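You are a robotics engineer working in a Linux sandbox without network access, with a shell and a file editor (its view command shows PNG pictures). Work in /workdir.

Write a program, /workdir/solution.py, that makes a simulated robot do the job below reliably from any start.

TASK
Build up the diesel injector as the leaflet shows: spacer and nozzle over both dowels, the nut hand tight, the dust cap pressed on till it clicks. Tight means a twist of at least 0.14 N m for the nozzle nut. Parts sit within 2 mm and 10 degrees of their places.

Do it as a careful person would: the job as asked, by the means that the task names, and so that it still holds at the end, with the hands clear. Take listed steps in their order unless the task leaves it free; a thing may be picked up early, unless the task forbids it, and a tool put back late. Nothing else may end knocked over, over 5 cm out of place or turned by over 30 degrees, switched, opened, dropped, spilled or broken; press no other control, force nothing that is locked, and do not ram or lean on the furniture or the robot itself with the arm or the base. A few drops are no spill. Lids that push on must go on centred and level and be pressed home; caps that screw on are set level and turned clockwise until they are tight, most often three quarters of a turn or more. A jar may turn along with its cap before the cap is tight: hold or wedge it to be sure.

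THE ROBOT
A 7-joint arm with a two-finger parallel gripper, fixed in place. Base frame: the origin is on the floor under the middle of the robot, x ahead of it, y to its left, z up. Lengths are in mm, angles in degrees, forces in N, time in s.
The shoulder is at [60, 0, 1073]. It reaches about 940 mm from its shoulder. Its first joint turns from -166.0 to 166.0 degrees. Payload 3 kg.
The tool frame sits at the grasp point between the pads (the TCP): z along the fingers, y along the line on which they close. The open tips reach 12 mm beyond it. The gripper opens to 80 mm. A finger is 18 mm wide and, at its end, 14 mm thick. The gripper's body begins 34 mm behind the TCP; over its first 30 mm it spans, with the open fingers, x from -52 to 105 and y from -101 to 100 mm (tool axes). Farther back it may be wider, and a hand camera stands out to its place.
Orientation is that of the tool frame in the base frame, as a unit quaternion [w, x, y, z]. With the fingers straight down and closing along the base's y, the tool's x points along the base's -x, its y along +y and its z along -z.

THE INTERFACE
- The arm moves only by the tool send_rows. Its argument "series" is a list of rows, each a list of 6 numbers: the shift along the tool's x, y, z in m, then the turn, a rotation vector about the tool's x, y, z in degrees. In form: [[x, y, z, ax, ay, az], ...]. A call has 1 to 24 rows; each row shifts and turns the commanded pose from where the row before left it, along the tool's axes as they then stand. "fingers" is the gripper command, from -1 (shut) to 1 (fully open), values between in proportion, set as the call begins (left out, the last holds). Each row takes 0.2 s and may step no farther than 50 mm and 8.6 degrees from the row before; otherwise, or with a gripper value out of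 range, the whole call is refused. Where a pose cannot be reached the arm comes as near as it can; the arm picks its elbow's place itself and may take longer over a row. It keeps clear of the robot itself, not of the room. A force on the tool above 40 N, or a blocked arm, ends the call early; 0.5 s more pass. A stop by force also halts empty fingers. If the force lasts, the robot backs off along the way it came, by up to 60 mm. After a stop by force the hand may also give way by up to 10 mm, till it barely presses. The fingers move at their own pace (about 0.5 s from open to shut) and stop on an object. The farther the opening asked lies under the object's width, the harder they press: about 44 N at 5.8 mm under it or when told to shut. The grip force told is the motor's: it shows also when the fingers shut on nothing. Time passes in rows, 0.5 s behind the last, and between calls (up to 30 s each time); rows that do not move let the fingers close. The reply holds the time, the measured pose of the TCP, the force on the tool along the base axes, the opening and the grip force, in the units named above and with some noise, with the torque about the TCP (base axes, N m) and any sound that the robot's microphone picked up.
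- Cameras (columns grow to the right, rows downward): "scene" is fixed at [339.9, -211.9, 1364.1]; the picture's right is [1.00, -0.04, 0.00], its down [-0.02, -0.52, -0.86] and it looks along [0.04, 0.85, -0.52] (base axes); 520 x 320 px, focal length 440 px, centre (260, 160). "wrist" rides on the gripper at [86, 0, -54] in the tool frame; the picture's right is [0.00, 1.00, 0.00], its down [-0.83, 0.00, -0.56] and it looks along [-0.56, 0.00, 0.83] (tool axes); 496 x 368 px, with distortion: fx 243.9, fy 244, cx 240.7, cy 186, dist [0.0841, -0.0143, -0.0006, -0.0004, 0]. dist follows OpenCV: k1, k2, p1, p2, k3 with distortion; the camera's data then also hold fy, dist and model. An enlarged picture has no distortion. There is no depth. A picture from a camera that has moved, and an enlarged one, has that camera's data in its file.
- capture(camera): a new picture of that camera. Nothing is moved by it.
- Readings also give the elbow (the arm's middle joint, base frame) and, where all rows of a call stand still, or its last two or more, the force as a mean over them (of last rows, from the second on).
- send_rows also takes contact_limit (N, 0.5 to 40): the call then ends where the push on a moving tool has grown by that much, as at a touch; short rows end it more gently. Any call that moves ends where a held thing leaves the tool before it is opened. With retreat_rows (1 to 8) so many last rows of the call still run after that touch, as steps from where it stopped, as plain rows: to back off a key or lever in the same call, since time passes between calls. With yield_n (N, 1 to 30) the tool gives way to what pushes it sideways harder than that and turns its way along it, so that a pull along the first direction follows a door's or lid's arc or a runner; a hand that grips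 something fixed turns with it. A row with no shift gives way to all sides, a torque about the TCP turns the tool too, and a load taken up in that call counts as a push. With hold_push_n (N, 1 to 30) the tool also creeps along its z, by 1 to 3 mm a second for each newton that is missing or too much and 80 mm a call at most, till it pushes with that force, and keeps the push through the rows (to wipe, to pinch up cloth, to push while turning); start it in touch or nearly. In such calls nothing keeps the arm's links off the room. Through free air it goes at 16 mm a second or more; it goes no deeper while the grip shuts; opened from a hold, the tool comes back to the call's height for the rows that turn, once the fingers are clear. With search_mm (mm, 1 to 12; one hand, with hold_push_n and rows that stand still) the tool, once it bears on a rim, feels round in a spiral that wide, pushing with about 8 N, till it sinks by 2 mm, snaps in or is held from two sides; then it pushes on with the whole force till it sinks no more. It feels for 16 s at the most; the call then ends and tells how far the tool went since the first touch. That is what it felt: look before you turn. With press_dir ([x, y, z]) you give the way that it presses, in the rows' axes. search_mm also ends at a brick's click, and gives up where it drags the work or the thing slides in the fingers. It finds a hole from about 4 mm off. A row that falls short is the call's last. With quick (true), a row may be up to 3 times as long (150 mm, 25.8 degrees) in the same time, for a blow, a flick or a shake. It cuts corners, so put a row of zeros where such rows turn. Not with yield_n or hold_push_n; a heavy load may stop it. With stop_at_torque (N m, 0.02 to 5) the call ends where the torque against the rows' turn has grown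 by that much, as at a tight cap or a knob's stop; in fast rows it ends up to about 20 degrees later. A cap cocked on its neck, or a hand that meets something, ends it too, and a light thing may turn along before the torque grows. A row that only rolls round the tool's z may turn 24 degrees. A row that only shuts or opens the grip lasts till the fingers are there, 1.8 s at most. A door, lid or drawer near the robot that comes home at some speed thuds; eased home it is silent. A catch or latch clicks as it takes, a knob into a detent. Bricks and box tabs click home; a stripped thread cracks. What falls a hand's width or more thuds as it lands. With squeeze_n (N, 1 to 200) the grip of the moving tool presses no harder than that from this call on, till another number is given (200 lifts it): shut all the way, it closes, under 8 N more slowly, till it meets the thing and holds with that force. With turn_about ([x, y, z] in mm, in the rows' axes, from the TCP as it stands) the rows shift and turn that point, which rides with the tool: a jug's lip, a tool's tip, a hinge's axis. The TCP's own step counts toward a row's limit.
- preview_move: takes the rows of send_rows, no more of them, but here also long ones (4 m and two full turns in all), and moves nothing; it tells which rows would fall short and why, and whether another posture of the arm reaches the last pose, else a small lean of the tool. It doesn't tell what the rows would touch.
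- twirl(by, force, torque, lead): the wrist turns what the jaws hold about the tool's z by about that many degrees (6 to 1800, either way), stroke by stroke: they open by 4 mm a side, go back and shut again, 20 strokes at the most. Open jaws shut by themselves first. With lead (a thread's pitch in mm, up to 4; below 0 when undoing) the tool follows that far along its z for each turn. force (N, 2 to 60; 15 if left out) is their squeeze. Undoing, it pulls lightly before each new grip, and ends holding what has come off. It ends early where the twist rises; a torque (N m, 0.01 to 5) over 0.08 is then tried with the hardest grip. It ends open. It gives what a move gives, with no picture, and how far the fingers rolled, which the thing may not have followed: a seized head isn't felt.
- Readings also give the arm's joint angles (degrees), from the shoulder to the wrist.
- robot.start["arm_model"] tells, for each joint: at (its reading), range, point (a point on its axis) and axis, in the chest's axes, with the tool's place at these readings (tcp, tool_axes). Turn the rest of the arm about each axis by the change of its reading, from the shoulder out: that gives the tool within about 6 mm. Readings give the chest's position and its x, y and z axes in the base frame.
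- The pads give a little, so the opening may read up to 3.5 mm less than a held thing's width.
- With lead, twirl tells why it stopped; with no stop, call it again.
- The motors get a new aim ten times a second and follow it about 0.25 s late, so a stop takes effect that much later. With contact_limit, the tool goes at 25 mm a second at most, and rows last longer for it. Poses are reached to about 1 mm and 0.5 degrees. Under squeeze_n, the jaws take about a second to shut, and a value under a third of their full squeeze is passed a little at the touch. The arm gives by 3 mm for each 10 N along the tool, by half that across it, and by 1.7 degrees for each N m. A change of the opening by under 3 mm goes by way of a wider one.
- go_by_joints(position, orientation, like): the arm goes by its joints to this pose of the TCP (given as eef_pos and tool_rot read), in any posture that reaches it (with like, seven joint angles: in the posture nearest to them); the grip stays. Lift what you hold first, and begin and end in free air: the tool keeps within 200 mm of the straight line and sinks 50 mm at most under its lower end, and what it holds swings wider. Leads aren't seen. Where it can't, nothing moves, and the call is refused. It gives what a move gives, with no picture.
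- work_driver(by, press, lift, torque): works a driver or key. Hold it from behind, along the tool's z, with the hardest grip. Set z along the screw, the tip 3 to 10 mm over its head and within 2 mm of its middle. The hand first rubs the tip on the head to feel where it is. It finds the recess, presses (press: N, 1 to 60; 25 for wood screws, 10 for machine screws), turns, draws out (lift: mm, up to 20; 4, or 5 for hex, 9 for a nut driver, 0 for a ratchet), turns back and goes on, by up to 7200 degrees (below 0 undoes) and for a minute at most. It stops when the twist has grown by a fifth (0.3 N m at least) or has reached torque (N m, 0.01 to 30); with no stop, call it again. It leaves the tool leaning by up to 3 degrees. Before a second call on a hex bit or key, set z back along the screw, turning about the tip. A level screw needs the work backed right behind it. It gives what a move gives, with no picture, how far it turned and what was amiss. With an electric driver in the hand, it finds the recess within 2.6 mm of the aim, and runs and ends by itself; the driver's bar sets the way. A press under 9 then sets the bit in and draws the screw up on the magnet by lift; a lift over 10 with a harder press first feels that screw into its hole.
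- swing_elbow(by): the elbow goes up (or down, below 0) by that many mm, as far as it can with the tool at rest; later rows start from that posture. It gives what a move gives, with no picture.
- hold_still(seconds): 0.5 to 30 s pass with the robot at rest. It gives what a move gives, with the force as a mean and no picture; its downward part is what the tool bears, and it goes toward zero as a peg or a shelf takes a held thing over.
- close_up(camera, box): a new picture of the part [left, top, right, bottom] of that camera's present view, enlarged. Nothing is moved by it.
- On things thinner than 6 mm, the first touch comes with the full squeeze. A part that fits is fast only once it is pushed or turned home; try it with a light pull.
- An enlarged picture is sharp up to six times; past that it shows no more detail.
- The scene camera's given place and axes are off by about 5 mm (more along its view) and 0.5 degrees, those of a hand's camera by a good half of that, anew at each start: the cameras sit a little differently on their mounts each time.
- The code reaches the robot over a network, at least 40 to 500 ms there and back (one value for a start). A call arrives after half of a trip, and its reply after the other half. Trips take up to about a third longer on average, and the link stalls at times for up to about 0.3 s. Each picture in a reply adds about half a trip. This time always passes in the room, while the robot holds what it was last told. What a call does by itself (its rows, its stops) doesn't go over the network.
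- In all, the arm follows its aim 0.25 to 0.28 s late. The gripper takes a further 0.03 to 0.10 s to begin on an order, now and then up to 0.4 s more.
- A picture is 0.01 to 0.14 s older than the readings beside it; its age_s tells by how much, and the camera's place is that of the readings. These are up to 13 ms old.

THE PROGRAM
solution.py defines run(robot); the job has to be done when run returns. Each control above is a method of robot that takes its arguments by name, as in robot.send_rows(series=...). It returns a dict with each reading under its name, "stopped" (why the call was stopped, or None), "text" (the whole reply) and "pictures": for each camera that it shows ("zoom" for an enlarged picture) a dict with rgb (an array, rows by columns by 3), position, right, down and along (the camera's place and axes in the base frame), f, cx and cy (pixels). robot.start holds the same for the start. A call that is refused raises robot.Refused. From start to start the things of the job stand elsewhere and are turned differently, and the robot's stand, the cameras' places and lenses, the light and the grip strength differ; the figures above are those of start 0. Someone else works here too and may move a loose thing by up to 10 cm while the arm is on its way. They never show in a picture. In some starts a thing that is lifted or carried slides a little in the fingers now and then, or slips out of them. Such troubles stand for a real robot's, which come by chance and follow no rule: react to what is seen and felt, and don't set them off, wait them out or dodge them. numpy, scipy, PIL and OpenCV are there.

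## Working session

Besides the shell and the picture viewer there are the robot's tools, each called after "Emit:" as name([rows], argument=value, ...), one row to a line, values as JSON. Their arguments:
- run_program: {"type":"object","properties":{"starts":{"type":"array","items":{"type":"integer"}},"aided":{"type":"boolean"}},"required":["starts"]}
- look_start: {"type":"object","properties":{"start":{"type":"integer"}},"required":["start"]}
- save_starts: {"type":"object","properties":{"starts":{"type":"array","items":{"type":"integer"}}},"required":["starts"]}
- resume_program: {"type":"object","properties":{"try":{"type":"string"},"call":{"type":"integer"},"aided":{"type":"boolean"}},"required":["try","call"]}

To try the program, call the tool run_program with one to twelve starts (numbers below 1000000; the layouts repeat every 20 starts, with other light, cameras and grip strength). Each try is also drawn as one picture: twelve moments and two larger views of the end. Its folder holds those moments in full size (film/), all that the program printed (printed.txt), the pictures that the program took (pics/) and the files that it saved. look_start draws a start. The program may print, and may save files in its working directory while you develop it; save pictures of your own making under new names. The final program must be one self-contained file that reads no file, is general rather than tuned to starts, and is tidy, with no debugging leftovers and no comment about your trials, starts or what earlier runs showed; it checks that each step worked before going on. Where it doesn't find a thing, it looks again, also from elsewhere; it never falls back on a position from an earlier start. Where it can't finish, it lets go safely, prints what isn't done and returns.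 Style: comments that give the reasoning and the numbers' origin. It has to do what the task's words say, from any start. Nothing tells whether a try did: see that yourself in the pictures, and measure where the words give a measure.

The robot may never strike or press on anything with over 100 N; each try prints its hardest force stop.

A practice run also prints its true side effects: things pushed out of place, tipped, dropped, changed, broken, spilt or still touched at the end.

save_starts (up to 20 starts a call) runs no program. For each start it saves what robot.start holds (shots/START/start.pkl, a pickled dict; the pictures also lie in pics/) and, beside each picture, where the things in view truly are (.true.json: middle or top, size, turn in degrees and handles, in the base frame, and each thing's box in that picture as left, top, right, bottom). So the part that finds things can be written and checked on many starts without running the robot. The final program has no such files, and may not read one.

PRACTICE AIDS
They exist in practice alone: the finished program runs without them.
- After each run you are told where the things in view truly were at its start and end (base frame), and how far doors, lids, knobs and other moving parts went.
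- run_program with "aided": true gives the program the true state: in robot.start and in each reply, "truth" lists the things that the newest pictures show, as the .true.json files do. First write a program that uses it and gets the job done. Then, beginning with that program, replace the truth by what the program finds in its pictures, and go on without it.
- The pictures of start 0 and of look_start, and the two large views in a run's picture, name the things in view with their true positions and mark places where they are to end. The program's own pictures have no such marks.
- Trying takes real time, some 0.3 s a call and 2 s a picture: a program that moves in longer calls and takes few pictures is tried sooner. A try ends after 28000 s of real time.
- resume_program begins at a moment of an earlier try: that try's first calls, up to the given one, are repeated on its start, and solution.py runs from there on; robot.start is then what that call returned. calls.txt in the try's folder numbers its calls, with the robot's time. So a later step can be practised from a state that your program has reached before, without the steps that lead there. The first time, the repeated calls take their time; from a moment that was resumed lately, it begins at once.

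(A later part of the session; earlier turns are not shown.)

View /workdir/dev/m.png

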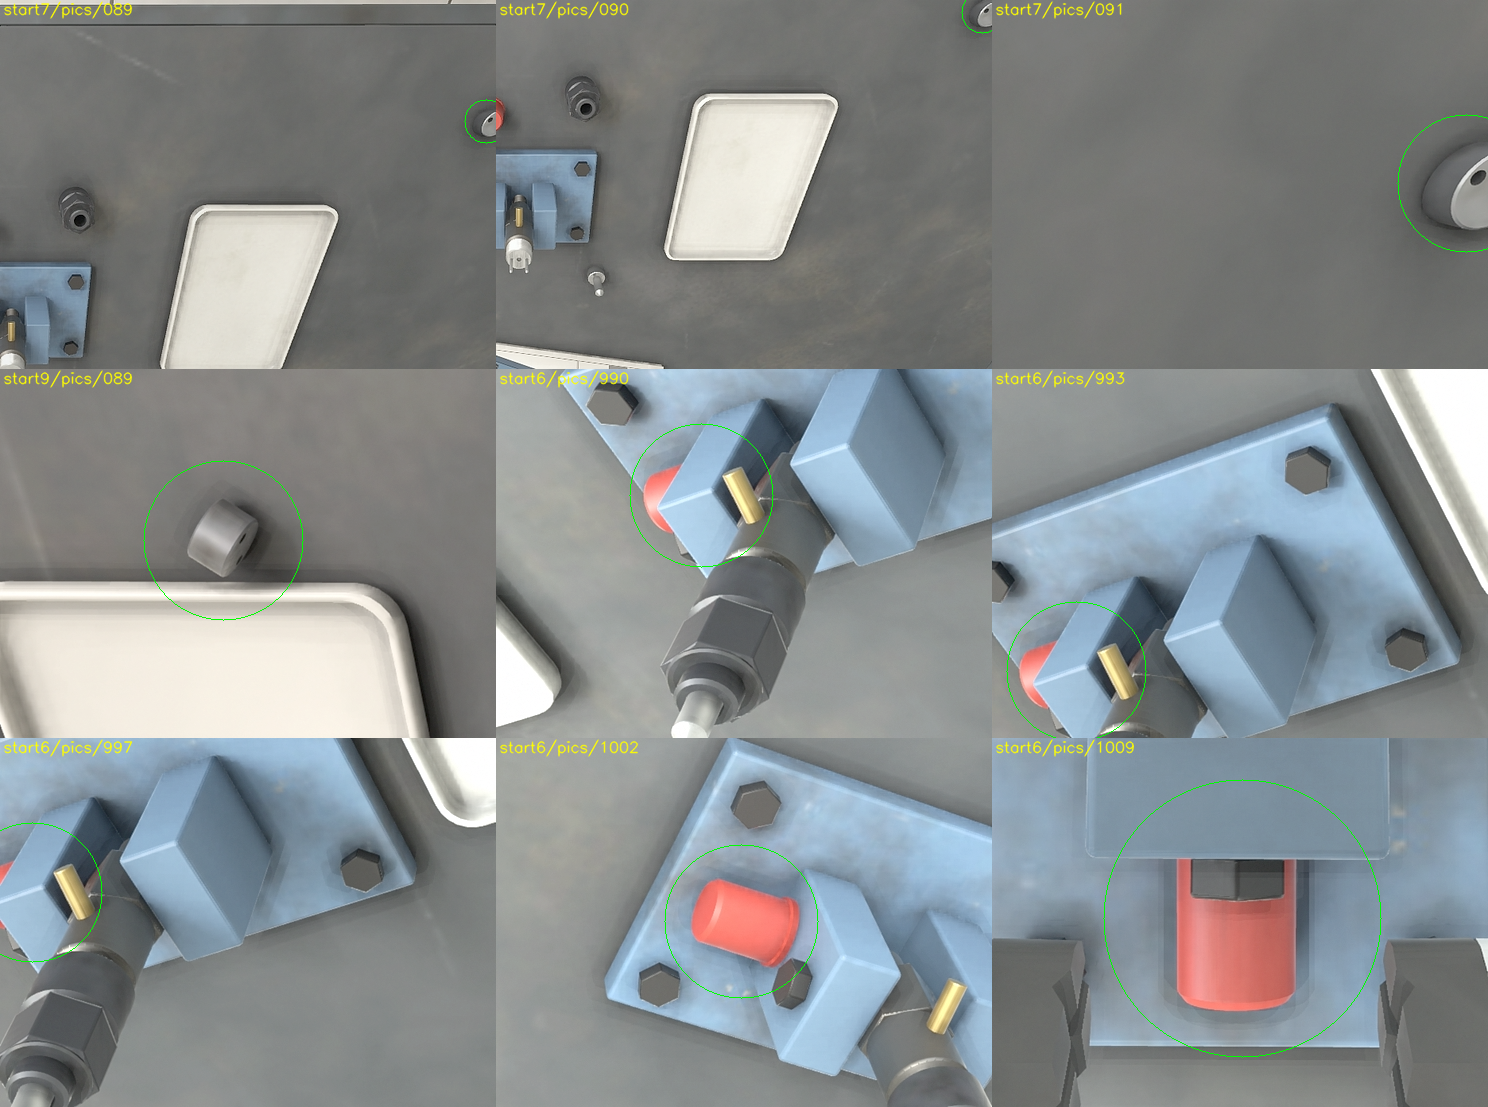

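```bash
cd /workdir && cat build.sh && wc -l src/* && cat src/10_geometry.py src/20_shapes.py src/30_vision.py
```

```text
#!/bin/bash
# dev build: with log lines (written to log.txt); "final": log lines stripped
cd /workdir
if [ "$1" = final ]; then cat src/[1-8]*.py | grep -vE '^\s*(if .*: )?log\(' > solution.py
else cat src/[1-8]*.py dev/log.py $@ > solution.py; fi
python3 -m py_compile solution.py && wc -l solution.py
   87 src/10_geometry.py
  122 src/20_shapes.py
  225 src/30_vision.py
  177 src/40_arm.py
   93 src/50_fixture.py
  148 src/60_bench.py
   82 src/65_finding.py
  418 src/70_job.py
 1352 total
from collections import namedtuple
from itertools import combinations, product

import cv2
import numpy as np
from scipy.spatial import KDTree
from scipy.spatial.transform import Rotation

UP = np.array([0.0, 0.0, 1.0])
FULL_OPENING = 80.0
FINGERTIP = 12.0        # how far the fingers reach beyond the TCP
FINGER_HALF = 9.0       # half a finger's width


# ---------------------------------------------------------------- geometry
# Lengths are in mm and angles in degrees. A pose is a 4 x 4 matrix.

def pose(position=(0, 0, 0), turn=(0, 0, 0)):
    """The pose with this position and this rotation vector."""
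    result = np.eye(4)
    result[:3, :3] = Rotation.from_rotvec(np.radians(turn)).as_matrix()
    result[:3, 3] = position
    return result


def upright(position, yaw=0.0):
    return pose(position, (0, 0, yaw))


def hand_down(position, heading, lean=0.0):
    """The tool pose with the fingers down and the camera's side toward heading.

    It leans about the line on which the fingers close; above 0 the camera's side rises.
    """
    return upright(position, heading) @ pose(turn=(180, 0, 0)) @ pose(turn=(0, lean, 0))


def moved(frame, shift=(0, 0, 0), turn=(0, 0, 0)):
    """The frame shifted, and turned about its own origin, along the base axes."""
    result = pose(frame[:3, 3] + shift, turn)
    result[:3, :3] = result[:3, :3] @ frame[:3, :3]
    return result


def apply(frame, points):
    return np.asarray(points, float) @ frame[:3, :3].T + frame[:3, 3]


def inverse(frame):
    return np.linalg.inv(frame)


def turn_of(matrix):
    return np.degrees(Rotation.from_matrix(matrix[:3, :3]).as_rotvec())


def angle_between(a, b):
    return length(turn_of(inverse(a) @ b))


def bearing(vector):
    return np.degrees(np.arctan2(vector[1], vector[0]))


def yaw_of(frame):
    return bearing(frame[:3, 0])


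def tilt_of(frame):
    return np.degrees(np.arccos(np.clip(frame[2, 2], -1, 1)))


def toward(heading):
    return np.array([np.cos(np.radians(heading)), np.sin(np.radians(heading)), 0.0])


def wrap(angle, period=360.0):
    return (angle + period / 2) % period - period / 2


def length(vector):
    return np.linalg.norm(vector, axis=-1)


def unit(vector):
    return vector / np.maximum(length(vector), 1e-9)[..., None]


# ---------------------------------------------------------------- the parts

class Shape:
    """The edges that a turned part shows. Its z is its axis, its x the line of its holes.

    solids: (x of the axis, [(radius, z), ...]) for each body of revolution
    rings: (x of the middle, radius, z) for each sharp circular edge
    hexagon: (radius over the corners, lower z, upper z); its flats face along x
    period: the turn about z after which it looks the same
    """

    def __init__(self, solids, rings, hexagon=None, period=None):
        self.solids = [(x, np.array(profile, float)) for x, profile in solids]
        self.hexagon = hexagon
        self.period = period
        self.radius = max(abs(x) + profile[:, 0].max() for x, profile in self.solids)
        self.height = max(profile[-1, 1] for _, profile in self.solids)
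        self.sharp = [self._ring(*ring) for ring in rings]
        if hexagon:
            radius, low, high = hexagon
            corners = [radius * toward(30 + 60 * k) for k in range(7)]
            for a, b in zip(corners, corners[1:]):
                self.sharp += [self._line(a + low * UP, a + high * UP),
                               self._line(a + low * UP, b + low * UP),
                               self._line(a + high * UP, b + high * UP)]
        self.points = np.vstack([self._ring(x, radius, z)[0][::4]
                                 for x, profile in self.solids for radius, z in profile])

    @staticmethod
    def _ring(x, radius, z):
        # A small hole gets half as many points as a rim: it alone tells the turn.
        count = 64 if radius > 3 else 32
        angle = (np.arange(count) + 0.5) * 2 * np.pi / count
        return (np.c_[x + radius * np.cos(angle), radius * np.sin(angle), np.full(count, z)],
                np.c_[-np.sin(angle), np.cos(angle), np.zeros(count)])

    @staticmethod
    def _line(a, b):
        count = max(3, int(length(b - a)))
        share = (np.arange(count)[:, None] + 0.5) / count
        return a + share * (b - a), np.tile(unit(b - a), (count, 1))

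    def _outlines(self, eye):
        """The lines along which the cylinders and cones curve away from the eye."""
        for x, profile in self.solids:
            axis = np.array([x, 0.0, 0.0])
            distance, heading = length((eye - axis)[:2]), bearing(eye - axis)
            for (r0, z0), (r1, z1) in zip(profile, profile[1:]):
                if z1 - z0 < 1.5:
                    continue
                cosine = (r0 + (r1 - r0) * (eye[2] - z0) / (z1 - z0)) / max(distance, 1e-6)
                if abs(cosine) < 1:
                    for side in (-1, 1):
                        out = toward(heading + side * np.degrees(np.arccos(cosine)))
                        yield self._line(axis + r0 * out + z0 * UP, axis + r1 * out + z1 * UP)

    def hides(self, points, eye):
        """Which points have the part between themselves and the eye."""
        way = points[:, None] + unit(eye - points)[:, None] * np.geomspace(0.3, 60, 30)[:, None]
        x, y, z = way[..., 0], way[..., 1], way[..., 2]
        inside = np.zeros(x.shape, bool)
        for middle, profile in self.solids:
            radius = np.interp(z, profile[:, 1], profile[:, 0], left=0, right=0)
            inside |= np.hypot(x - middle, y) < radius - 0.05
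        if self.hexagon:
            radius, low, high = self.hexagon
            across = np.abs(way @ np.array([toward(a) for a in (0, 60, 120)]).T).max(-1)
            inside |= (across < radius * np.sqrt(3) / 2 - 0.05) & (z > low) & (z < high)
        return inside.any(1)

    def edges(self, eye):
        """Points on the edges that the eye sees, and their directions, in the part's frame."""
        points, directions = map(np.vstack, zip(*self.sharp, *self._outlines(eye)))
        seen = ~self.hides(points, eye)
        return points[seen], directions[seen]


# All sizes were measured in enlarged pictures of the hand camera, to about 0.1 mm.
PITCH_RADIUS = 6.12     # from the axis to each dowel and each dowel hole
DOWEL_HEIGHT = 17.3


def dowel_holes(z):
    return [(side * PITCH_RADIUS, 1.62, z) for side in (-1, 1)]


# The injector body has its origin in the middle of its top face, the others in their foot.
BODY = Shape(
    solids=[(0, [(10.4, -11), (10.4, -1.15), (9.3, 0)])]
    + [(side * PITCH_RADIUS, [(1.25, 0), (1.25, 15.6), (0.1, DOWEL_HEIGHT)]) for side in (-1, 1)],
    rings=[(0, 10.4, -1.15), (0, 9.3, 0), (0, 1.97, 0)], period=180)
SPACER = Shape(
    solids=[(0, [(9, 0), (9, 9.5), (8.5, 10)])],
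    rings=[(0, 9, 0.4), (0, 9, 9.5), (0, 8.5, 10)] + dowel_holes(10), period=180)
NOZZLE = Shape(
    solids=[(0, [(9, 0), (9, 10.5), (8.5, 11), (4.3, 11.01), (4.3, 34.1), (1.5, 37), (0.8, 37.6)])],
    rings=[(0, 9, 0.4), (0, 9, 10.5), (0, 8.5, 11), (0, 4.3, 34.1)] + dowel_holes(11), period=180)
NUT = Shape(
    solids=[(0, [(13.4, 0), (13.4, 17.3), (11.8, 18.5), (11.8, 37.3), (11.2, 38), (8, 38.01),
                 (8, 44), (7, 45)])],
    rings=[(0, 13.4, 0.5), (0, 13.4, 17.3), (0, 12, 37.3), (0, 8, 44), (0, 7, 45), (0, 4.77, 45)],
    hexagon=(13.8, 18.7, 36.7), period=60)
CAP = Shape(
    solids=[(0, [(11.4, 0), (11.4, 1.8), (10.4, 2.2), (10.2, 24.8), (9.05, 26.4)])],
    rings=[(0, 11.4, 0), (0, 11.4, 1.8), (0, 10.4, 2.2), (0, 10.2, 24.8), (0, 9.05, 26.4)])


# grip: the TCP's height over the foot. The fingertips reach 12 further: they just clear what the
#     spacer stands on, the nut's skirt and the cap's lip. The nozzle is held by its stem.
# width: that of the part where it is held
# entry, seat, home: the foot's height over the body's face where the fit gets close (on the
#     dowels, the nozzle's stem, the nut's collar), where the part comes to rest, and where it is
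#     once it is screwed or pressed down
# slope: by how much its top end droops when it lies on its side
# handle: where along its axis it is taken then
Part = namedtuple("Part", "name shape grip width entry seat home slope handle")
SPACER_PART, NOZZLE_PART, NUT_PART, CAP_PART = PARTS = (
    Part("spacer", SPACER, 13.2, 18, DOWEL_HEIGHT, 0.0, 0.0, 0, 5),
    Part("nozzle", NOZZLE, 27.0, 14, DOWEL_HEIGHT, 10.0, 10.0, 11, 27),
    Part("nut", NUT, 33.0, 27, 10.0, -5.9, -12.3, 3, 30),
    Part("dust cap", CAP, 17.0, 22, 32.7, 27.5, 26.1, 3, 18))

# ---------------------------------------------------------------- pictures

THERE = 0.65    # enough where no other thing can be: on the fixture, or between the fingers
SEEN = 0.8      # clutter such as bolt heads and tray corners scores under 0.75
CLEAR = 1.0     # no other part or posture scores this much by mistake


def stated_frame(picture):
    """The camera's pose as the robot states it: x to the right, y down, z along the view."""
    frame = pose(picture["position"])
    axes = np.array([picture["right"], picture["down"], picture["along"]], float).T
    frame[:3, :3] = Rotation.from_matrix(axes).as_matrix()
    return frame


class View:
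    """A picture without distortion, and the camera's pose corrected by its mounting error.

    hand: the tool's pose and the fingers' opening, if the picture is the hand camera's
    """

    def __init__(self, picture, mount_error=np.eye(4), hand=None):
        self.rgb = np.asarray(picture["rgb"])
        self.hand = hand
        self.stated = stated_frame(picture)
        self.frame = self.stated @ mount_error
        self.into_camera = inverse(self.frame)
        self.f = float(picture["f"])
        # Array indices count from the middle of the first pixel.
        self.centre = np.array([picture["cx"], picture["cy"]], float) - 0.5
        self.size = np.array(self.rgb.shape[1::-1])
        # The root evens out edges on the black nut and on bright steel.
        self.smooth = cv2.GaussianBlur(np.sqrt(self.rgb.astype(np.float32)), (0, 0), 1.0)
        gx, gy = (cv2.Sobel(self.smooth, -1, d, 1 - d, scale=1 / 8) for d in (1, 0))
        self.slope = np.sqrt((gx * gx + gy * gy).sum(2))
        self.faint = max(0.06, 3 * float(np.median(self.slope)))    # weaker slopes are grain
        # Edge directions with their angle doubled, so that light-to-dark equals dark-to-light.
        doubled = np.dstack([(gx * gx - gy * gy).sum(2), (2 * gx * gy).sum(2)])
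        self.field = doubled / (self.slope ** 2 + self.faint ** 2)[..., None]

    @property
    def eye(self):
        return self.frame[:3, 3]

    def project(self, points):
        points = apply(self.into_camera, points)
        return self.centre + self.f * points[..., :2] / np.maximum(points[..., 2:], 1e-3)

    def shows(self, pixels, margin=0):
        return ((pixels >= margin) & (pixels <= self.size - 1 - margin)).all(-1)

    def on_plane(self, pixels, height):
        """Where the rays of the pixels come down to this height."""
        flat = (pixels - self.centre) / self.f
        rays = flat @ self.frame[:3, :2].T + self.frame[:3, 2]
        return self.eye + rays * (height - self.eye[2]) / rays[..., 2:]

    def behind_fingers(self, points):
        """Which points are hidden by the fingers' sides that face the hand camera."""
        if self.hand is None:
            return np.zeros(len(points), bool)
        tool, opening = self.hand
        points, eye = apply(inverse(tool), points), apply(inverse(tool), self.eye)
        share = (FINGER_HALF - points[:, :1]) / (eye[0] - points[:, :1])
        _, y, z = (points + share * (eye - points)).T
        return (share[:, 0] > 0) & (z < FINGERTIP) & (np.abs(np.abs(y) - opening / 2 - 10) < 10)

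    def edges(self, shape, place):
        """The shape's edge points that can be seen, and their directions, in its own frame."""
        points, directions = shape.edges(apply(inverse(place), self.eye))
        seen = ~self.behind_fingers(apply(place, points))
        return points[seen], directions[seen]

    def outline(self, edges, place):
        """Edge points in the picture, their normals, and how far each edge is seen side-on."""
        points, ahead = apply(place, edges[0]), apply(place, edges[0] + 0.01 * edges[1])
        pixels = self.project(points)
        normals = unit(self.project(ahead) - pixels)[:, ::-1] * [1, -1]
        return pixels, normals, length(np.cross(unit(ahead - points), unit(points - self.eye)))

    def score(self, shape, place):
        """How well the picture bears out the shape at this place: SEEN and more for a true one.

        Up to 1 comes from the edges that run in the worst direction, so a straight edge such as
        the bench's earns nothing. About 0.5 more comes with the amount of edge explained, so a
        whole nut wins over a spacer that fits a highlight on it.
        """
        pixels, normals, weight = self.outline(self.edges(shape, place), place)
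        if self.shows(pixels).sum() < 20:
            return 0.0
        found = (sample(self.field, pixels) * doubled_angle(normals)).sum(1)
        ways = np.array([toward(angle)[:2] for angle in range(0, 180, 15)])
        shares = weight * (ways @ normals.T) ** 2
        return (shares @ found / shares.sum(1)).min() + weight @ (found - 0.4) / 250

    def covered(self, points):
        """A mask of the patch of picture that the points span."""
        corners = cv2.convexHull(np.int32(np.clip(self.project(points), -1e4, 1e4)))
        return cv2.fillConvexPoly(np.zeros(self.size[::-1], np.uint8), corners, 1)

    def search(self, shape, guesses, reach, slack):
        """Slides each guess by up to reach over the picture; returns (match, pose), best first.

        The part keeps its height. Edges may be off by about slack.
        """
        distance = length(guesses[0][:3, 3] - self.eye)
        per_mm = self.f / distance
        step = max(1, int(per_mm * slack / 1.5))
        field = cv2.GaussianBlur(self.field, (0, 0), max(0.6, per_mm * slack / 2))[::step, ::step]
        span = int(np.ceil(reach * per_mm / step))
        results = []
        for guess in guesses:
            pixels, normals, weight = self.outline(self.edges(shape, guess), guess)
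            if len(pixels) < 20 or (np.ptp(pixels, axis=0) > 3 * self.size).any():
                continue
            cells = np.round(pixels / step).astype(int)
            low, high = cells.min(0), cells.max(0) + 1
            template = np.zeros((*(high - low)[::-1], 2), np.float32)
            np.add.at(template, tuple((cells - low).T[::-1]),
                      doubled_angle(normals) * weight[:, None] / weight.sum())
            offset = np.float32([[1, 0, span - low[0]], [0, 1, span - low[1]]])
            window = cv2.warpAffine(field, offset, tuple(map(int, high - low + 2 * span)))
            _, match, _, best = cv2.minMaxLoc(cv2.matchTemplate(window, template, cv2.TM_CCORR))
            middle = apply(guess, shape.height / 2 * UP)
            pixel = self.project(middle) + (np.array(best) - span) * step
            results.append((match, moved(guess, self.on_plane(pixel, middle[2]) - middle)))
        return sorted(results, key=lambda result: -result[0])

    def edge_pairs(self, edges, place, reach):
        """Pairs edge points with the picture's edges up to reach pixels away."""
        pixels, normals, _ = self.outline(edges, place)
        steps = np.arange(-reach - 1, reach + 1.01, 0.25)
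        colours = sample(self.smooth, pixels[:, None] + normals[:, None] * steps[:, None])
        slope, steps = length(colours[:, 8:] - colours[:, :-8]) / 2, steps[4:-4]
        peak = np.zeros(slope.shape, bool)
        peak[:, 1:-1] = (slope[:, 1:-1] >= slope[:, :-2]) & (slope[:, 1:-1] > slope[:, 2:])
        # Among clear edges the nearest counts, not the strongest: chamfers make close pairs.
        clear = peak * slope ** 2 / (slope ** 2 + (2 * self.faint) ** 2)
        best = (clear * np.exp(-(steps / reach) ** 2)).argmax(1)
        weight = clear[np.arange(len(best)), best] * self.shows(pixels, reach + 2)
        return pixels + normals * steps[best][:, None], normals, weight


def sample(image, pixels):
    """The image's values at these pixels, which need not be whole; 0 outside it."""
    places = np.float32(pixels).reshape(len(pixels), -1, 2)
    return cv2.remap(image, places, None, cv2.INTER_LINEAR).reshape(*pixels.shape[:-1], -1)


def disc(radius):
    return cv2.getStructuringElement(cv2.MORPH_ELLIPSE, (2 * int(radius) + 1,) * 2)


def blobs(mask, least=40):
    """The outline and the filled mask of each patch of more than so many pixels."""
    for contour in cv2.findContours(mask, cv2.RETR_EXTERNAL, cv2.CHAIN_APPROX_NONE)[0]:
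        if cv2.contourArea(contour) > least:
            yield contour[:, 0], cv2.drawContours(np.zeros_like(mask), [contour], 0, 1, -1)


def doubled_angle(normals):
    x, y = normals.T
    return np.c_[x * x - y * y, 2 * x * y]


def fit(shape, views, guess, spread, axes=np.eye(3)):
    """The pose near guess that lays the shape's edges on those of the pictures.

    spread: how far it may be off: three shifts along the axes and three turns about them.
    """
    spread = np.maximum(spread, 1e-3)

    def unpack(x):
        return moved(guess, axes @ x[:3], axes @ x[3:])

    def misses(x, pairs):
        place = unpack(x)
        return np.concatenate([((view.project(apply(place, points)) - found) * normals).sum(1)
                               for view, (points, _), (found, normals, _) in zip(views, edges, pairs)])

    x = np.zeros(6)
    for k, reach in enumerate((7, 5, 4, 3, 2.5, 2, 2)):
        if k % 3 == 0:      # what is hidden changes slowly, and takes long to work out
            edges = [view.edges(shape, unpack(x)) for view in views]
        if min(len(points) for points, _ in edges) < 20:
            break
        pairs = [view.edge_pairs(seen, unpack(x), reach) for view, seen in zip(views, edges)]
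        clarity = np.concatenate([pair[2] for pair in pairs])
        start = misses(x, pairs)
        slopes = np.stack([(misses(x + nudge, pairs) - start) / 1e-3
                           for nudge in 1e-3 * np.eye(6)], 1)
        change = np.zeros(6)
        for _ in range(6):
            # Neighbouring points err together, so each counts as if it were 2 pixels off.
            weight = clarity / (1 + ((start + slopes @ change) / (reach / 3)) ** 2) / 2 ** 2
            change = -np.linalg.solve(slopes.T * weight @ slopes + np.diag(spread ** -2),
                                      slopes.T * weight @ start + x / spread ** 2)
        x += change
    return unpack(x)


def turns_of(shape, place, step):
    """The place with the part turned about its axis in every way that looks different."""
    return [place @ pose(turn=(0, 0, yaw)) for yaw in np.arange(0, shape.period or step, step)]


def depths_of(place, view, depth):
    """The place moved up to depth along its ray, in steps that change its size by 4 %."""
    ray = place[:3, 3] - view.eye
    count = int(depth / (0.04 * length(ray)))
    return [moved(place, 0.04 * k * ray) for k in range(-count, count + 1)]


def locate(shape, view, guesses, reach, spread, axes=np.eye(3), slack=0.35, tries=3):
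    """The best fit that grows out of the guesses, as (score, pose)."""
    places = [fit(shape, [view], place, spread, axes)
              for _, place in view.search(shape, guesses, reach, slack)[:tries]]
    return max(((view.score(shape, place), place) for place in places),
               key=lambda result: result[0], default=(0.0, guesses[0]))


def locate_turn(shape, view, place, spread, axes=np.eye(3), reach=1.0):
    """Once the rims have fixed the place, dowels, holes or flats get a search of their own."""
    return locate(shape, view, turns_of(shape, place, 5), reach, spread, axes, tries=2)
```

```bash
cd /workdir && cat src/40_arm.py src/50_fixture.py src/60_bench.py src/65_finding.py
```

```text
# ---------------------------------------------------------------- the arm

ROWS_PER_CALL = 24
REST = [0.0] * 6


class Stuck(Exception):
    """The job cannot go on."""


def wrist_turn(tool):
    """How far the camera's side is turned from facing the robot.

    The last joint allows about -119 to 209, so the wrap lies in the middle of the gap.
    """
    heading = bearing(tool[:3, 1]) + 90       # the closing line stays level when the hand leans
    return wrap(heading - bearing(tool[:3, 3]) - 180 - 45) + 45


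def rows_between(start, target, count):
    """The rows that lead from start to target in count equal steps, on a straight line."""
    shift, turn = (target - start)[:3, 3] / count, turn_of(inverse(start) @ target) / count
    return [np.r_[(start @ pose(turn=k * turn))[:3, :3].T @ shift / 1000, turn].tolist()
            for k in range(count)]


def way_round(start, target):
    """The poses that lead to target with the hand turning as the last joint allows."""
    turn = (wrist_turn(target) - wrist_turn(start)
            + wrap(bearing(target[:3, 3]) - bearing(start[:3, 3])))
    if abs(turn) < 120:
        return [target]
    return [hand_down((start + target)[:3, 3] / 2, bearing(start[:3, 1]) + 90 + turn / 2), target]


class Arm:
    """Moves the tool to poses in the base frame and takes the pictures."""

    def __init__(self, robot):
        self.robot = robot
        self.state = robot.start
        self.aim = self.pose          # rows count from the commanded pose, which isn't reported
        self.lens = robot.start["pictures"]["wrist"]
        self.mount = inverse(self.pose) @ stated_frame(self.lens)
        self.mount_error = np.eye(4)
        self.shoulder = np.add(robot.start["chest position"], robot.start["arm_model"]["point"][0])
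        self.clicked = False
        self.moving = False
        self.shut = False

    @property
    def pose(self):
        w, x, y, z = self.state["tool_rot"]
        result = pose(self.state["eef_pos"])
        result[:3, :3] = Rotation.from_quat([x, y, z, w]).as_matrix()
        return result

    @property
    def opening(self):
        return self.state["grip_width"]

    @property
    def holding(self):
        return self.shut and self.opening > 3      # the thinnest part is the nozzle's 8.6 stem

    @property
    def force(self):
        return np.array(self.state["contact_force"], float)

    def call(self, control, **arguments):
        """Runs a control; returns whether it ran to its end."""
        self.state = getattr(self.robot, control)(**arguments)
        self.clicked |= any(sound in str(self.state.get("heard")) for sound in ("snap", "click"))
        self.moving = True
        if self.state["stopped"] or self.state.get("heard"): log("  >", control, self.state["time_s"], self.state["stopped"], self.state.get("heard"), self.state["contact_force"], self.opening)
        if self.state["stopped"] or control == "twirl":
            self.aim = self.pose
        return not self.state["stopped"]

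    def go(self, target, step, **options):
        """Sends the rows of a straight line; returns whether none was stopped."""
        start = self.aim
        shift = target[:3, 3] - start[:3, 3]
        turn = turn_of(inverse(start) @ target)
        count = max(1, int(np.ceil(max(length(shift) / step, length(turn) / 8))))
        rows = rows_between(start, target, count)
        for first in range(0, count, ROWS_PER_CALL):
            if not self.call("send_rows", series=rows[first:first + ROWS_PER_CALL], **options):
                if "on the row's line" in self.state["stopped"] and length(turn) < 2:
                    share = (self.pose - start)[:3, 3] @ shift / max(shift @ shift, 1e-9)
                    self.aim = moved(start, np.clip(share, 0, 1) * shift)
                return False
        self.aim = target
        return True

    def move(self, target, step=40.0, **options):
        """Goes in a straight line, at most step a row; returns whether it got there unhindered.

        The aim's orientation is known to half a degree, so a long move can end some mm off.
        """
        for tolerance in 3, 5:
            if not self.go(target, step, **options):
                return False
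            miss = (self.pose - target)[:3, 3]
            if length(miss) < tolerance + 0.5 * length(self.force):     # it gives 0.3 mm per N
                return True
            log("  off", tolerance, miss)
            self.aim = moved(target, miss) if angle_between(self.pose, target) < 2 else self.pose
        return False

    def shift(self, by, **options):
        return self.move(moved(self.aim, by), **options)

    def swing(self, target):
        return all(map(self.move, way_round(self.aim, target)))

    def reaches(self, way):
        rows = [rows_between(a, b, 1)[0] for a, b in zip([self.aim] + way, way)]
        try:
            return "fall short" not in self.robot.preview_move(series=rows)["text"]
        except self.robot.Refused:
            return False

    def strain(self, tool):
        """A penalty for poses near the end of the arm's reach or of the last joint's range."""
        # The wrist lies 207 behind the TCP; the arm is stretched with it 790 from the shoulder.
        stretch = length(apply(tool, -207 * UP) - self.shoulder)
        turn = abs(wrist_turn(tool) - 45)
        return max(0, stretch - 750) / 2 + turn / 100 + max(0, turn - 135)

    def rest(self):
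        self.call("send_rows", series=[REST])
        self.moving = False

    def settle(self, target, within, **options):
        """Corrects the aim until the tool is truly within that distance of target, sideways.

        Each joint sticks and then slips by about 0.1 degrees, 1 mm at the tool, so a small
        correction may do nothing or too much. Half corrections are repeated till one lands.
        """
        if not self.move(target, **options):
            return False
        for _ in range(12):
            miss = (target - self.pose)[:3, 3]
            if length(miss[:2]) <= within:
                break
            if not self.shift(0.5 * miss * [1, 1, 0.5]):
                return False
        # The offset that has built up is what it takes to be at target: keep it from here on.
        self.aim = target
        return True

    def set_fingers(self, opening):
        for _ in range(3):      # a stop by force halts the fingers too
            if self.call("send_rows", series=[REST], fingers=2 * opening / FULL_OPENING - 1):
                break
        self.shut = opening == 0

    def enlarge(self, *box):
        """A picture of this part of the hand camera's view, in shares of its width and height."""
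        if self.moving:     # a picture is older than its readings, and the arm creeps after a move
            self.rest()
        box = np.round(np.multiply(box, self.lens["rgb"].shape[1::-1] * 2)).astype(int).tolist()
        picture = self.robot.close_up(camera="wrist", box=box)["pictures"]["zoom"]
        return View(picture, self.mount_error, (self.pose, self.opening))

    def look(self, point, width):
        """An enlarged picture of the hand camera that is about width across at point."""
        x, y, z = apply(inverse(self.pose @ self.mount @ self.mount_error), point)
        f, radial = self.lens["f"], 1 + self.lens["dist"][0] * (x * x + y * y) / z ** 2
        size = np.array(self.lens["rgb"].shape[1::-1])
        middle = (np.array([self.lens["cx"], self.lens["cy"]]) + f * radial * np.array([x, y]) / z)
        half = np.clip(f * width / z / size[0], 1 / 6, 1) / 2
        middle = np.clip(middle / size, half, 1 - half)
        return self.enlarge(*(middle - half), *(middle + half))

# ---------------------------------------------------------------- the fixture

BENCH_GUESS = 740.0     # the usual bench height; the true one follows from the fixture
FACE_HEIGHT = 106.0     # the injector body's top face above the bench
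PLATE = np.array([140.0, 100.0, 12.0])      # the fixture's plate; it is long along the dowels
REACH = 1000.0


def blue_fixture(view):
    """Roughly where the middle of the fixture's blue plate is, or None."""
    rgb = cv2.GaussianBlur(view.rgb.astype(np.float32), (0, 0), 1)
    blue = (rgb[..., 2] - rgb[..., 0]) / (rgb[..., 2] + rgb[..., 0] + 10)
    # Most of the room is grey, so the median is the camera's colour cast. The paint is 0.2 above.
    mask = cv2.morphologyEx(np.uint8(blue - np.median(blue) > 0.12), cv2.MORPH_CLOSE, disc(2))
    grey, found = rgb.mean(2), []
    for contour, blob in blobs(mask):
        outline = view.on_plane(contour, BENCH_GUESS + PLATE[2])
        middle, sides, _ = cv2.minAreaRect(np.float32(outline[:, :2]))
        miss = length(np.log(np.maximum(sorted(sides)[::-1], 1) / PLATE[:2]))
        if miss < 0.6 and length(middle) < REACH:
            around = cv2.dilate(blob, disc(5)) > cv2.dilate(blob, disc(2))
            # Its likenesses on the leaflet lie on paper over twice as bright as the blue.
            if np.percentile(grey[around], 75) < 1.6 * np.median(grey[blob > 0]):
                found.append((miss, middle))
    return np.r_[min(found)[1], BENCH_GUESS + FACE_HEIGHT] if found else None


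def mount_error_from(views, places):
    """The camera's shift on its mount that makes the places seen agree, and their one point."""
    seen = [apply(inverse(view.frame), place[:3, 3]) for view, place in zip(views, places)]
    rows = [np.c_[np.eye(3), -view.stated[:3, :3]] for view in views]
    sides = [apply(view.stated, point) for view, point in zip(views, seen)]
    # The last three equations lean weakly toward no error at all.
    x = np.linalg.lstsq(np.vstack(rows + [np.c_[np.zeros((3, 3)), 0.05 * np.eye(3)]]),
                        np.concatenate(sides + [np.zeros(3)]), rcond=None)[0]
    return pose(x[3:]), x[:3]


def measure_body(arm, spot):
    """The pose of the injector body on the fixture near spot, or None.

    The hand camera is some mm off its stated place, and the dowels allow about 1 mm. Seen with
    the hand turned and leaning in several ways, the body tells both its own place and that error.
    It is seen where a held part will be, so what error is left is the same for both.
    """
    facing = bearing(spot) + 180
    arm.swing(hand_down([*spot[:2], max(arm.aim[2, 3], spot[2] + 200)], facing))
    arm.move(hand_down(spot + 140 * UP, facing))
    spot = blue_fixture(arm.look(spot - FACE_HEIGHT * UP, 380))
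    if spot is None:
        return None
    arm.move(hand_down(spot + 60 * UP, facing))
    view = arm.look(spot, 80)
    guesses = [turned for place in depths_of(upright(spot), view, 25)
               for turned in turns_of(BODY, place, 20)]
    _, body = locate(BODY, view, guesses, 18, (4, 4, 4, 0, 0, 5))
    score, body = locate_turn(BODY, view, body, (4, 4, 4, 0, 0, 3))
    if score < THERE:
        return None
    views, places = [], []
    for turn, lean in (0, 0), (0, 25), (0, -20), (-70, 0), (50, 0), (140, 0):
        arm.swing(hand_down(body[:3, 3], facing + turn, lean) @ pose(-28 * UP))
        view = arm.look(body[:3, 3] + 5 * UP, 56)
        score, place = locate(BODY, view, depths_of(body, view, 10), 14, (4, 4, 4, 0, 0, 2))
        if score > THERE:
            views.append(view)
            places.append(place)
    if len(views) < 5:
        return None
    arm.mount_error, middle = mount_error_from(views, places)
    yaw = yaw_of(body) + np.median([wrap(yaw_of(place) - yaw_of(body)) for place in places])
    log("LS", middle, round(yaw, 1), arm.mount_error[:3, 3], len(views), max(length(apply(v.stated @ arm.mount_error @ inverse(v.frame), p[:3, 3]) - middle) for v, p in zip(views, places)))
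    return upright(middle, yaw)


def find_body(arm):
    """The pose of the injector body. The hand camera helps out if the scene camera misses it."""
    def views():
        yield View(arm.robot.start["pictures"]["scene"])
        yield View(arm.robot.capture(camera="scene")["pictures"]["scene"])
        ahead = bearing(arm.aim[:3, 3])
        for heading in ahead, (ahead + 45) / 2, 45, 0, -45:
            arm.swing(hand_down(500 * toward(heading) + (BENCH_GUESS + 380) * UP, heading + 180))
            yield arm.enlarge(0, 0, 1, 1)

    for view in views():
        spot = blue_fixture(view)
        body = None if spot is None else measure_body(arm, spot)
        if body is not None:
            return body
        arm.shift(max(0, BENCH_GUESS + 380 - arm.aim[2, 3]) * UP)
    raise Stuck("the injector body was not found")


# ---------------------------------------------------------------- the bench

TRAY = np.array([170.0, 120.0, 12.0])
TRAY_FLOOR = 4.0
LEAFLET = np.array([420.0, 297.0])      # an A3 sheet on a stand
LEAFLET_LEAN = 25.0                     # from upright, away from its front edge
PLAN_CELL = 2.0
PLAN_HALF = np.array([330.0, 560.0])    # how far from the injector the bench is searched
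FRONT_EDGE = -245.0                     # the bench ends 215 to 235 in front of the injector


def grid(*spans, step=5.0):
    """Points that fill a box, a rectangle or a line, given as (low, high) along x, y and z."""
    axes = [np.linspace(low, high, int(np.ceil((high - low) / step)) + 1) for low, high in spans]
    return np.stack(np.meshgrid(*axes, indexing="ij"), -1).reshape(-1, 3)


def outside(size, points):
    """How far the points are outside a rectangle of this size around the origin."""
    return (np.abs(points[..., :2]) - size[:2] / 2).max(-1)


def tray_pattern(points):
    distance = outside(TRAY, points)
    return -np.sign(distance) * (-12 < distance) * (distance < 8)


def leaflet_pattern(points):
    distance = np.maximum(-points[..., 0], np.abs(points[..., 1]) - LEAFLET[0] / 2)
    return -np.sign(distance) * (np.abs(distance) < 8) * (points[..., 0] < 25)


def hand_boxes(opening):
    """The hand as boxes that run back without end: (least x, most x, half width, front z)."""
    return np.array([
        (-10, 10, opening / 2 + 15, 12), (-11, 11, opening / 2 + 27, -12),      # fingers
        (-20, 20, 103, -34), (-30, 30, 103, -70), (-54, 0, 14, -47),            # body
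        (0, 100, 14, -52), (0, 113, 14, -70), (0, 45, 9, -22),      # camera and its line of sight
        (-46, 46, 95, -115), (-140, 140, 130, -180)])                           # wrist


class Bench:
    """What stands on the bench around the injector.

    Its frame has the origin on the bench under the injector, x away from the robot and y along
    the fixture's plate.
    """

    def __init__(self, body):
        self.body = body
        away = bearing(body[:3, 3])
        self.frame = upright(body[:3, 3] - FACE_HEIGHT * UP,
                             away + wrap(yaw_of(body) + 90 - away, 180))
        self.height = self.frame[2, 3]
        self.trays = []
        self.leaflet = np.zeros((0, 3))     # points on its sheet
        self.loose = {}                     # where each loose part was last seen
        self.built = DOWEL_HEIGHT           # how far the injector now rises over the body's face

    @property
    def fixture(self):
        """Points on the plate, on the two jaws with their screw, and on the injector."""
        x, y, z = PLATE[1] / 2, PLATE[0] / 2, PLATE[2]
        return [apply(self.frame, points) for points in (
            grid((-x, x), (-y, y), (z, z)), grid((-21, 21), (-40, 40), (z, 66)),
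            grid((-13, 13), (-13, 13), (66, FACE_HEIGHT + self.built)))]

    def white_things(self, view, height, pattern, reach, yaws):
        """The poses at which a pattern of white (1) and dark (-1) lies at this height."""
        def cells(half):
            spans = [(-side, side) for side in PLAN_CELL * np.ceil(half / PLAN_CELL)]
            return grid(*spans, (height, height), step=PLAN_CELL).reshape(
                *np.int32(2 * np.ceil(half / PLAN_CELL) + 1), 3)

        grey = view.smooth.mean(2)
        dark, white = np.percentile(grey, (40, 92))     # most of the picture is dark bench
        level = np.float32(np.clip(6 * (grey - dark) / (white - dark) - 2.5, -1, 1))
        points = apply(self.frame, cells(PLAN_HALF))
        plan = cv2.remap(level, np.float32(view.project(points)), None, cv2.INTER_LINEAR)
        around = cells(np.array([reach, reach]))
        kernels = [np.float32(pattern(apply(upright(0, -yaw), around))) for yaw in yaws]
        scores = np.array([cv2.filter2D(plan, -1, kernel / np.abs(kernel).sum(),
                                        borderType=cv2.BORDER_CONSTANT) for kernel in kernels])
        best = scores.max(0)
        peaks = np.argwhere((best > 0.55) & (best == cv2.dilate(best, np.ones((51, 51)))))
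        return [upright(points[i, j] - height * UP, yaw_of(self.frame) + yaws[scores[:, i, j].argmax()])
                for i, j in sorted(peaks, key=lambda peak: -best[tuple(peak)])]

    def map(self, view):
        """Finds the trays and the leaflet in a picture of the whole bench."""
        self.trays = self.white_things(view, TRAY[2], tray_pattern, 116, np.arange(0, 180, 3))
        for edge in self.white_things(view, 0, leaflet_pattern, 220, np.arange(-30, 31, 1.5))[:1]:
            half = LEAFLET[0] / 2
            self.leaflet = apply(edge @ pose(turn=(0, LEAFLET_LEAN, 0)),
                                 grid((0, 0), (-half, half), (0, LEAFLET[1]), step=8))

    def floor(self, point):
        """The height of what a part at this point stands on."""
        if outside(PLATE[1::-1], apply(inverse(self.frame), point)) < 0:
            return self.height + PLATE[2]
        in_tray = any(outside(TRAY, apply(inverse(tray), point)) < 0 for tray in self.trays)
        return self.height + TRAY_FLOOR * in_tray

    def obstacles(self, but=None):
        """Points on everything that stands on the bench, but for one part."""
        x, y, z = TRAY[0] / 2, TRAY[1] / 2, TRAY[2]
        rim = grid((-x, x), (-y, y), (z, z), step=3)
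        rim = rim[outside(TRAY, rim) > -4]
        return np.vstack([*self.fixture, self.leaflet, *(apply(tray, rim) for tray in self.trays),
                          *(apply(place, part.shape.points)
                            for part, place in self.loose.items() if part is not but)])

    def clearances(self, tools, opening, but=None):
        """How far the hand is from hitting something at each of these poses."""
        low, high, half, front = hand_boxes(opening).T
        corners = np.c_[np.r_[low, high], np.zeros(2 * len(low)), np.r_[front, front]]
        over_bench = np.tile(front, 2) < 0      # the fingertips are meant to come near the bench
        points, result = self.obstacles(but), []
        for tool in tools:
            x, y, z = apply(inverse(tool), points[length(points - tool[:3, 3]) < 330]).T[..., None]
            gaps = np.max([low - x, x - high, np.abs(y) - half, z - front], 0)
            height = apply(tool, corners[over_bench])[:, 2].min() - self.height
            result.append(min(gaps.min(initial=np.inf), height + 4))
        return np.array(result)

    def spots(self, view):
        """Where something small with edges all round lies, as (promise, point)."""
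        def covered(points):
            return cv2.dilate(view.covered(points), disc(4)) > 0

        field = view.field * np.minimum(view.slope / (3 * view.faint), 1)[..., None] ** 2
        if len(self.leaflet):
            field[covered(self.leaflet)] = 0        # it has pictures of the parts
        sigma = 9 * view.f / length(view.on_plane(view.size / 2, self.height) - view.eye)
        # Along a straight edge the directions add up; round a part they cancel.
        promise = (cv2.GaussianBlur(length(field), (0, 0), sigma)
                   - length(cv2.GaussianBlur(field, (0, 0), sigma)))
        fixture = np.any([covered(points) for points in self.fixture], 0)
        corners = [apply(tray, grid(*((-side / 2, side / 2) for side in TRAY[:2]), (12, 12), step=200))
                   for tray in self.trays]
        for i, j in np.argwhere((promise > 0.15) & (promise == cv2.dilate(promise, disc(sigma)))):
            point = view.on_plane(np.array([j, i]), self.height + 12)
            plan = apply(inverse(self.frame), point)
            if outside(2 * PLAN_HALF, plan) < 0 and plan[0] > FRONT_EDGE:
                clutter = fixture[i, j] or any(length(c - point).min() < 22 for c in corners)
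                yield promise[i, j] * (0.3 if clutter else 1), point


# ---------------------------------------------------------------- telling the loose parts apart

STANDING = (3, 3, 1.5, 0, 0, 5)     # how far a fit may shift and turn a part that stands
LYING = (3, 3, 2, 6, 6, 6)
Sight = namedtuple("Sight", "score part place")


def lowered(shape, place, floor):
    """The place moved up or down till the part touches the floor."""
    return moved(place, (floor - apply(place, shape.points)[:, 2].min()) * UP)


def middle_of(part, place):
    return apply(place, part.shape.height / 2 * UP)


def lies(place):
    return 30 < tilt_of(place) < 150


def freedom(place):
    return LYING if lies(place) else STANDING


def standing(part):
    yield turns_of(part.shape, np.eye(4), 30)


def fallen(part):
    if part in (NUT_PART, CAP_PART):    # the nozzle can't stand on its tip; the spacer has no up
        yield turns_of(part.shape, pose(turn=(180, 0, 0)), 30)
    on_side = pose(turn=(0, 90 + part.slope, 0))
    yield [upright(0, heading) @ on_side for heading in range(0, 360, 10)]


def sights(bench, view, point, reach, parts, postures):
    """The two best ways in which one of the parts, in one of these postures, fits near point."""
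    def on_floor(part, place, near):
        """The place put on the floor there, with its middle on the ray through near."""
        place = lowered(part.shape, place, bench.floor(near))
        middle = middle_of(part, place)
        return moved(place, view.on_plane(view.project(near), middle[2]) - middle)

    rough = []
    for part in parts:
        for turned in postures(part):
            guesses = [on_floor(part, place, point) for place in turned]
            score, place = locate(part.shape, view, guesses, reach, freedom(turned[0]), slack=1,
                                  tries=2)
            rough.append(Sight(score, part, place))
    for _, part, place in sorted(rough, key=lambda sight: -sight.score)[:2]:
        # Its own floor may be another than that of the point at which the search began.
        place = on_floor(part, place, middle_of(part, place))
        score, place = locate_turn(part.shape, view, place, freedom(place), reach=3)
        yield Sight(score, part, place)


def identify(bench, view, point, reach, parts, may_have_fallen):
    """What rests near point: the believable sights, best first."""
    found = list(sights(bench, view, point, reach, parts, standing))
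    if max(sight.score for sight in found) < CLEAR:
        found += sights(bench, view, point, reach, may_have_fallen, fallen)
    log("  id", point.round(), [(round(s, 2), p.name, round(tilt_of(q))) for s, p, q in found])
    return sorted((sight for sight in found if sight.score > SEEN), key=lambda sight: -sight.score)


def assign(seen):
    """The best choice of one sight for each part, no two of them in the same place.

    From straight above the nozzle looks like the spacer, but the spacer never like the nozzle.
    """
    def apart(choice):
        return all(length(middle_of(a.part, a.place) - middle_of(b.part, b.place)) > 17
                   for a, b in combinations(choice, 2))

    ranked = sorted(seen, key=lambda sight: -sight.score)
    options = [[sight for sight in ranked if sight.part is part][:4] + [None] for part in PARTS]
    choices = ([sight for sight in choice if sight] for choice in product(*options))
    best = max(filter(apart, choices), key=lambda choice: sum(sight.score for sight in choice))
    return {sight.part: sight.place for sight in best}
```

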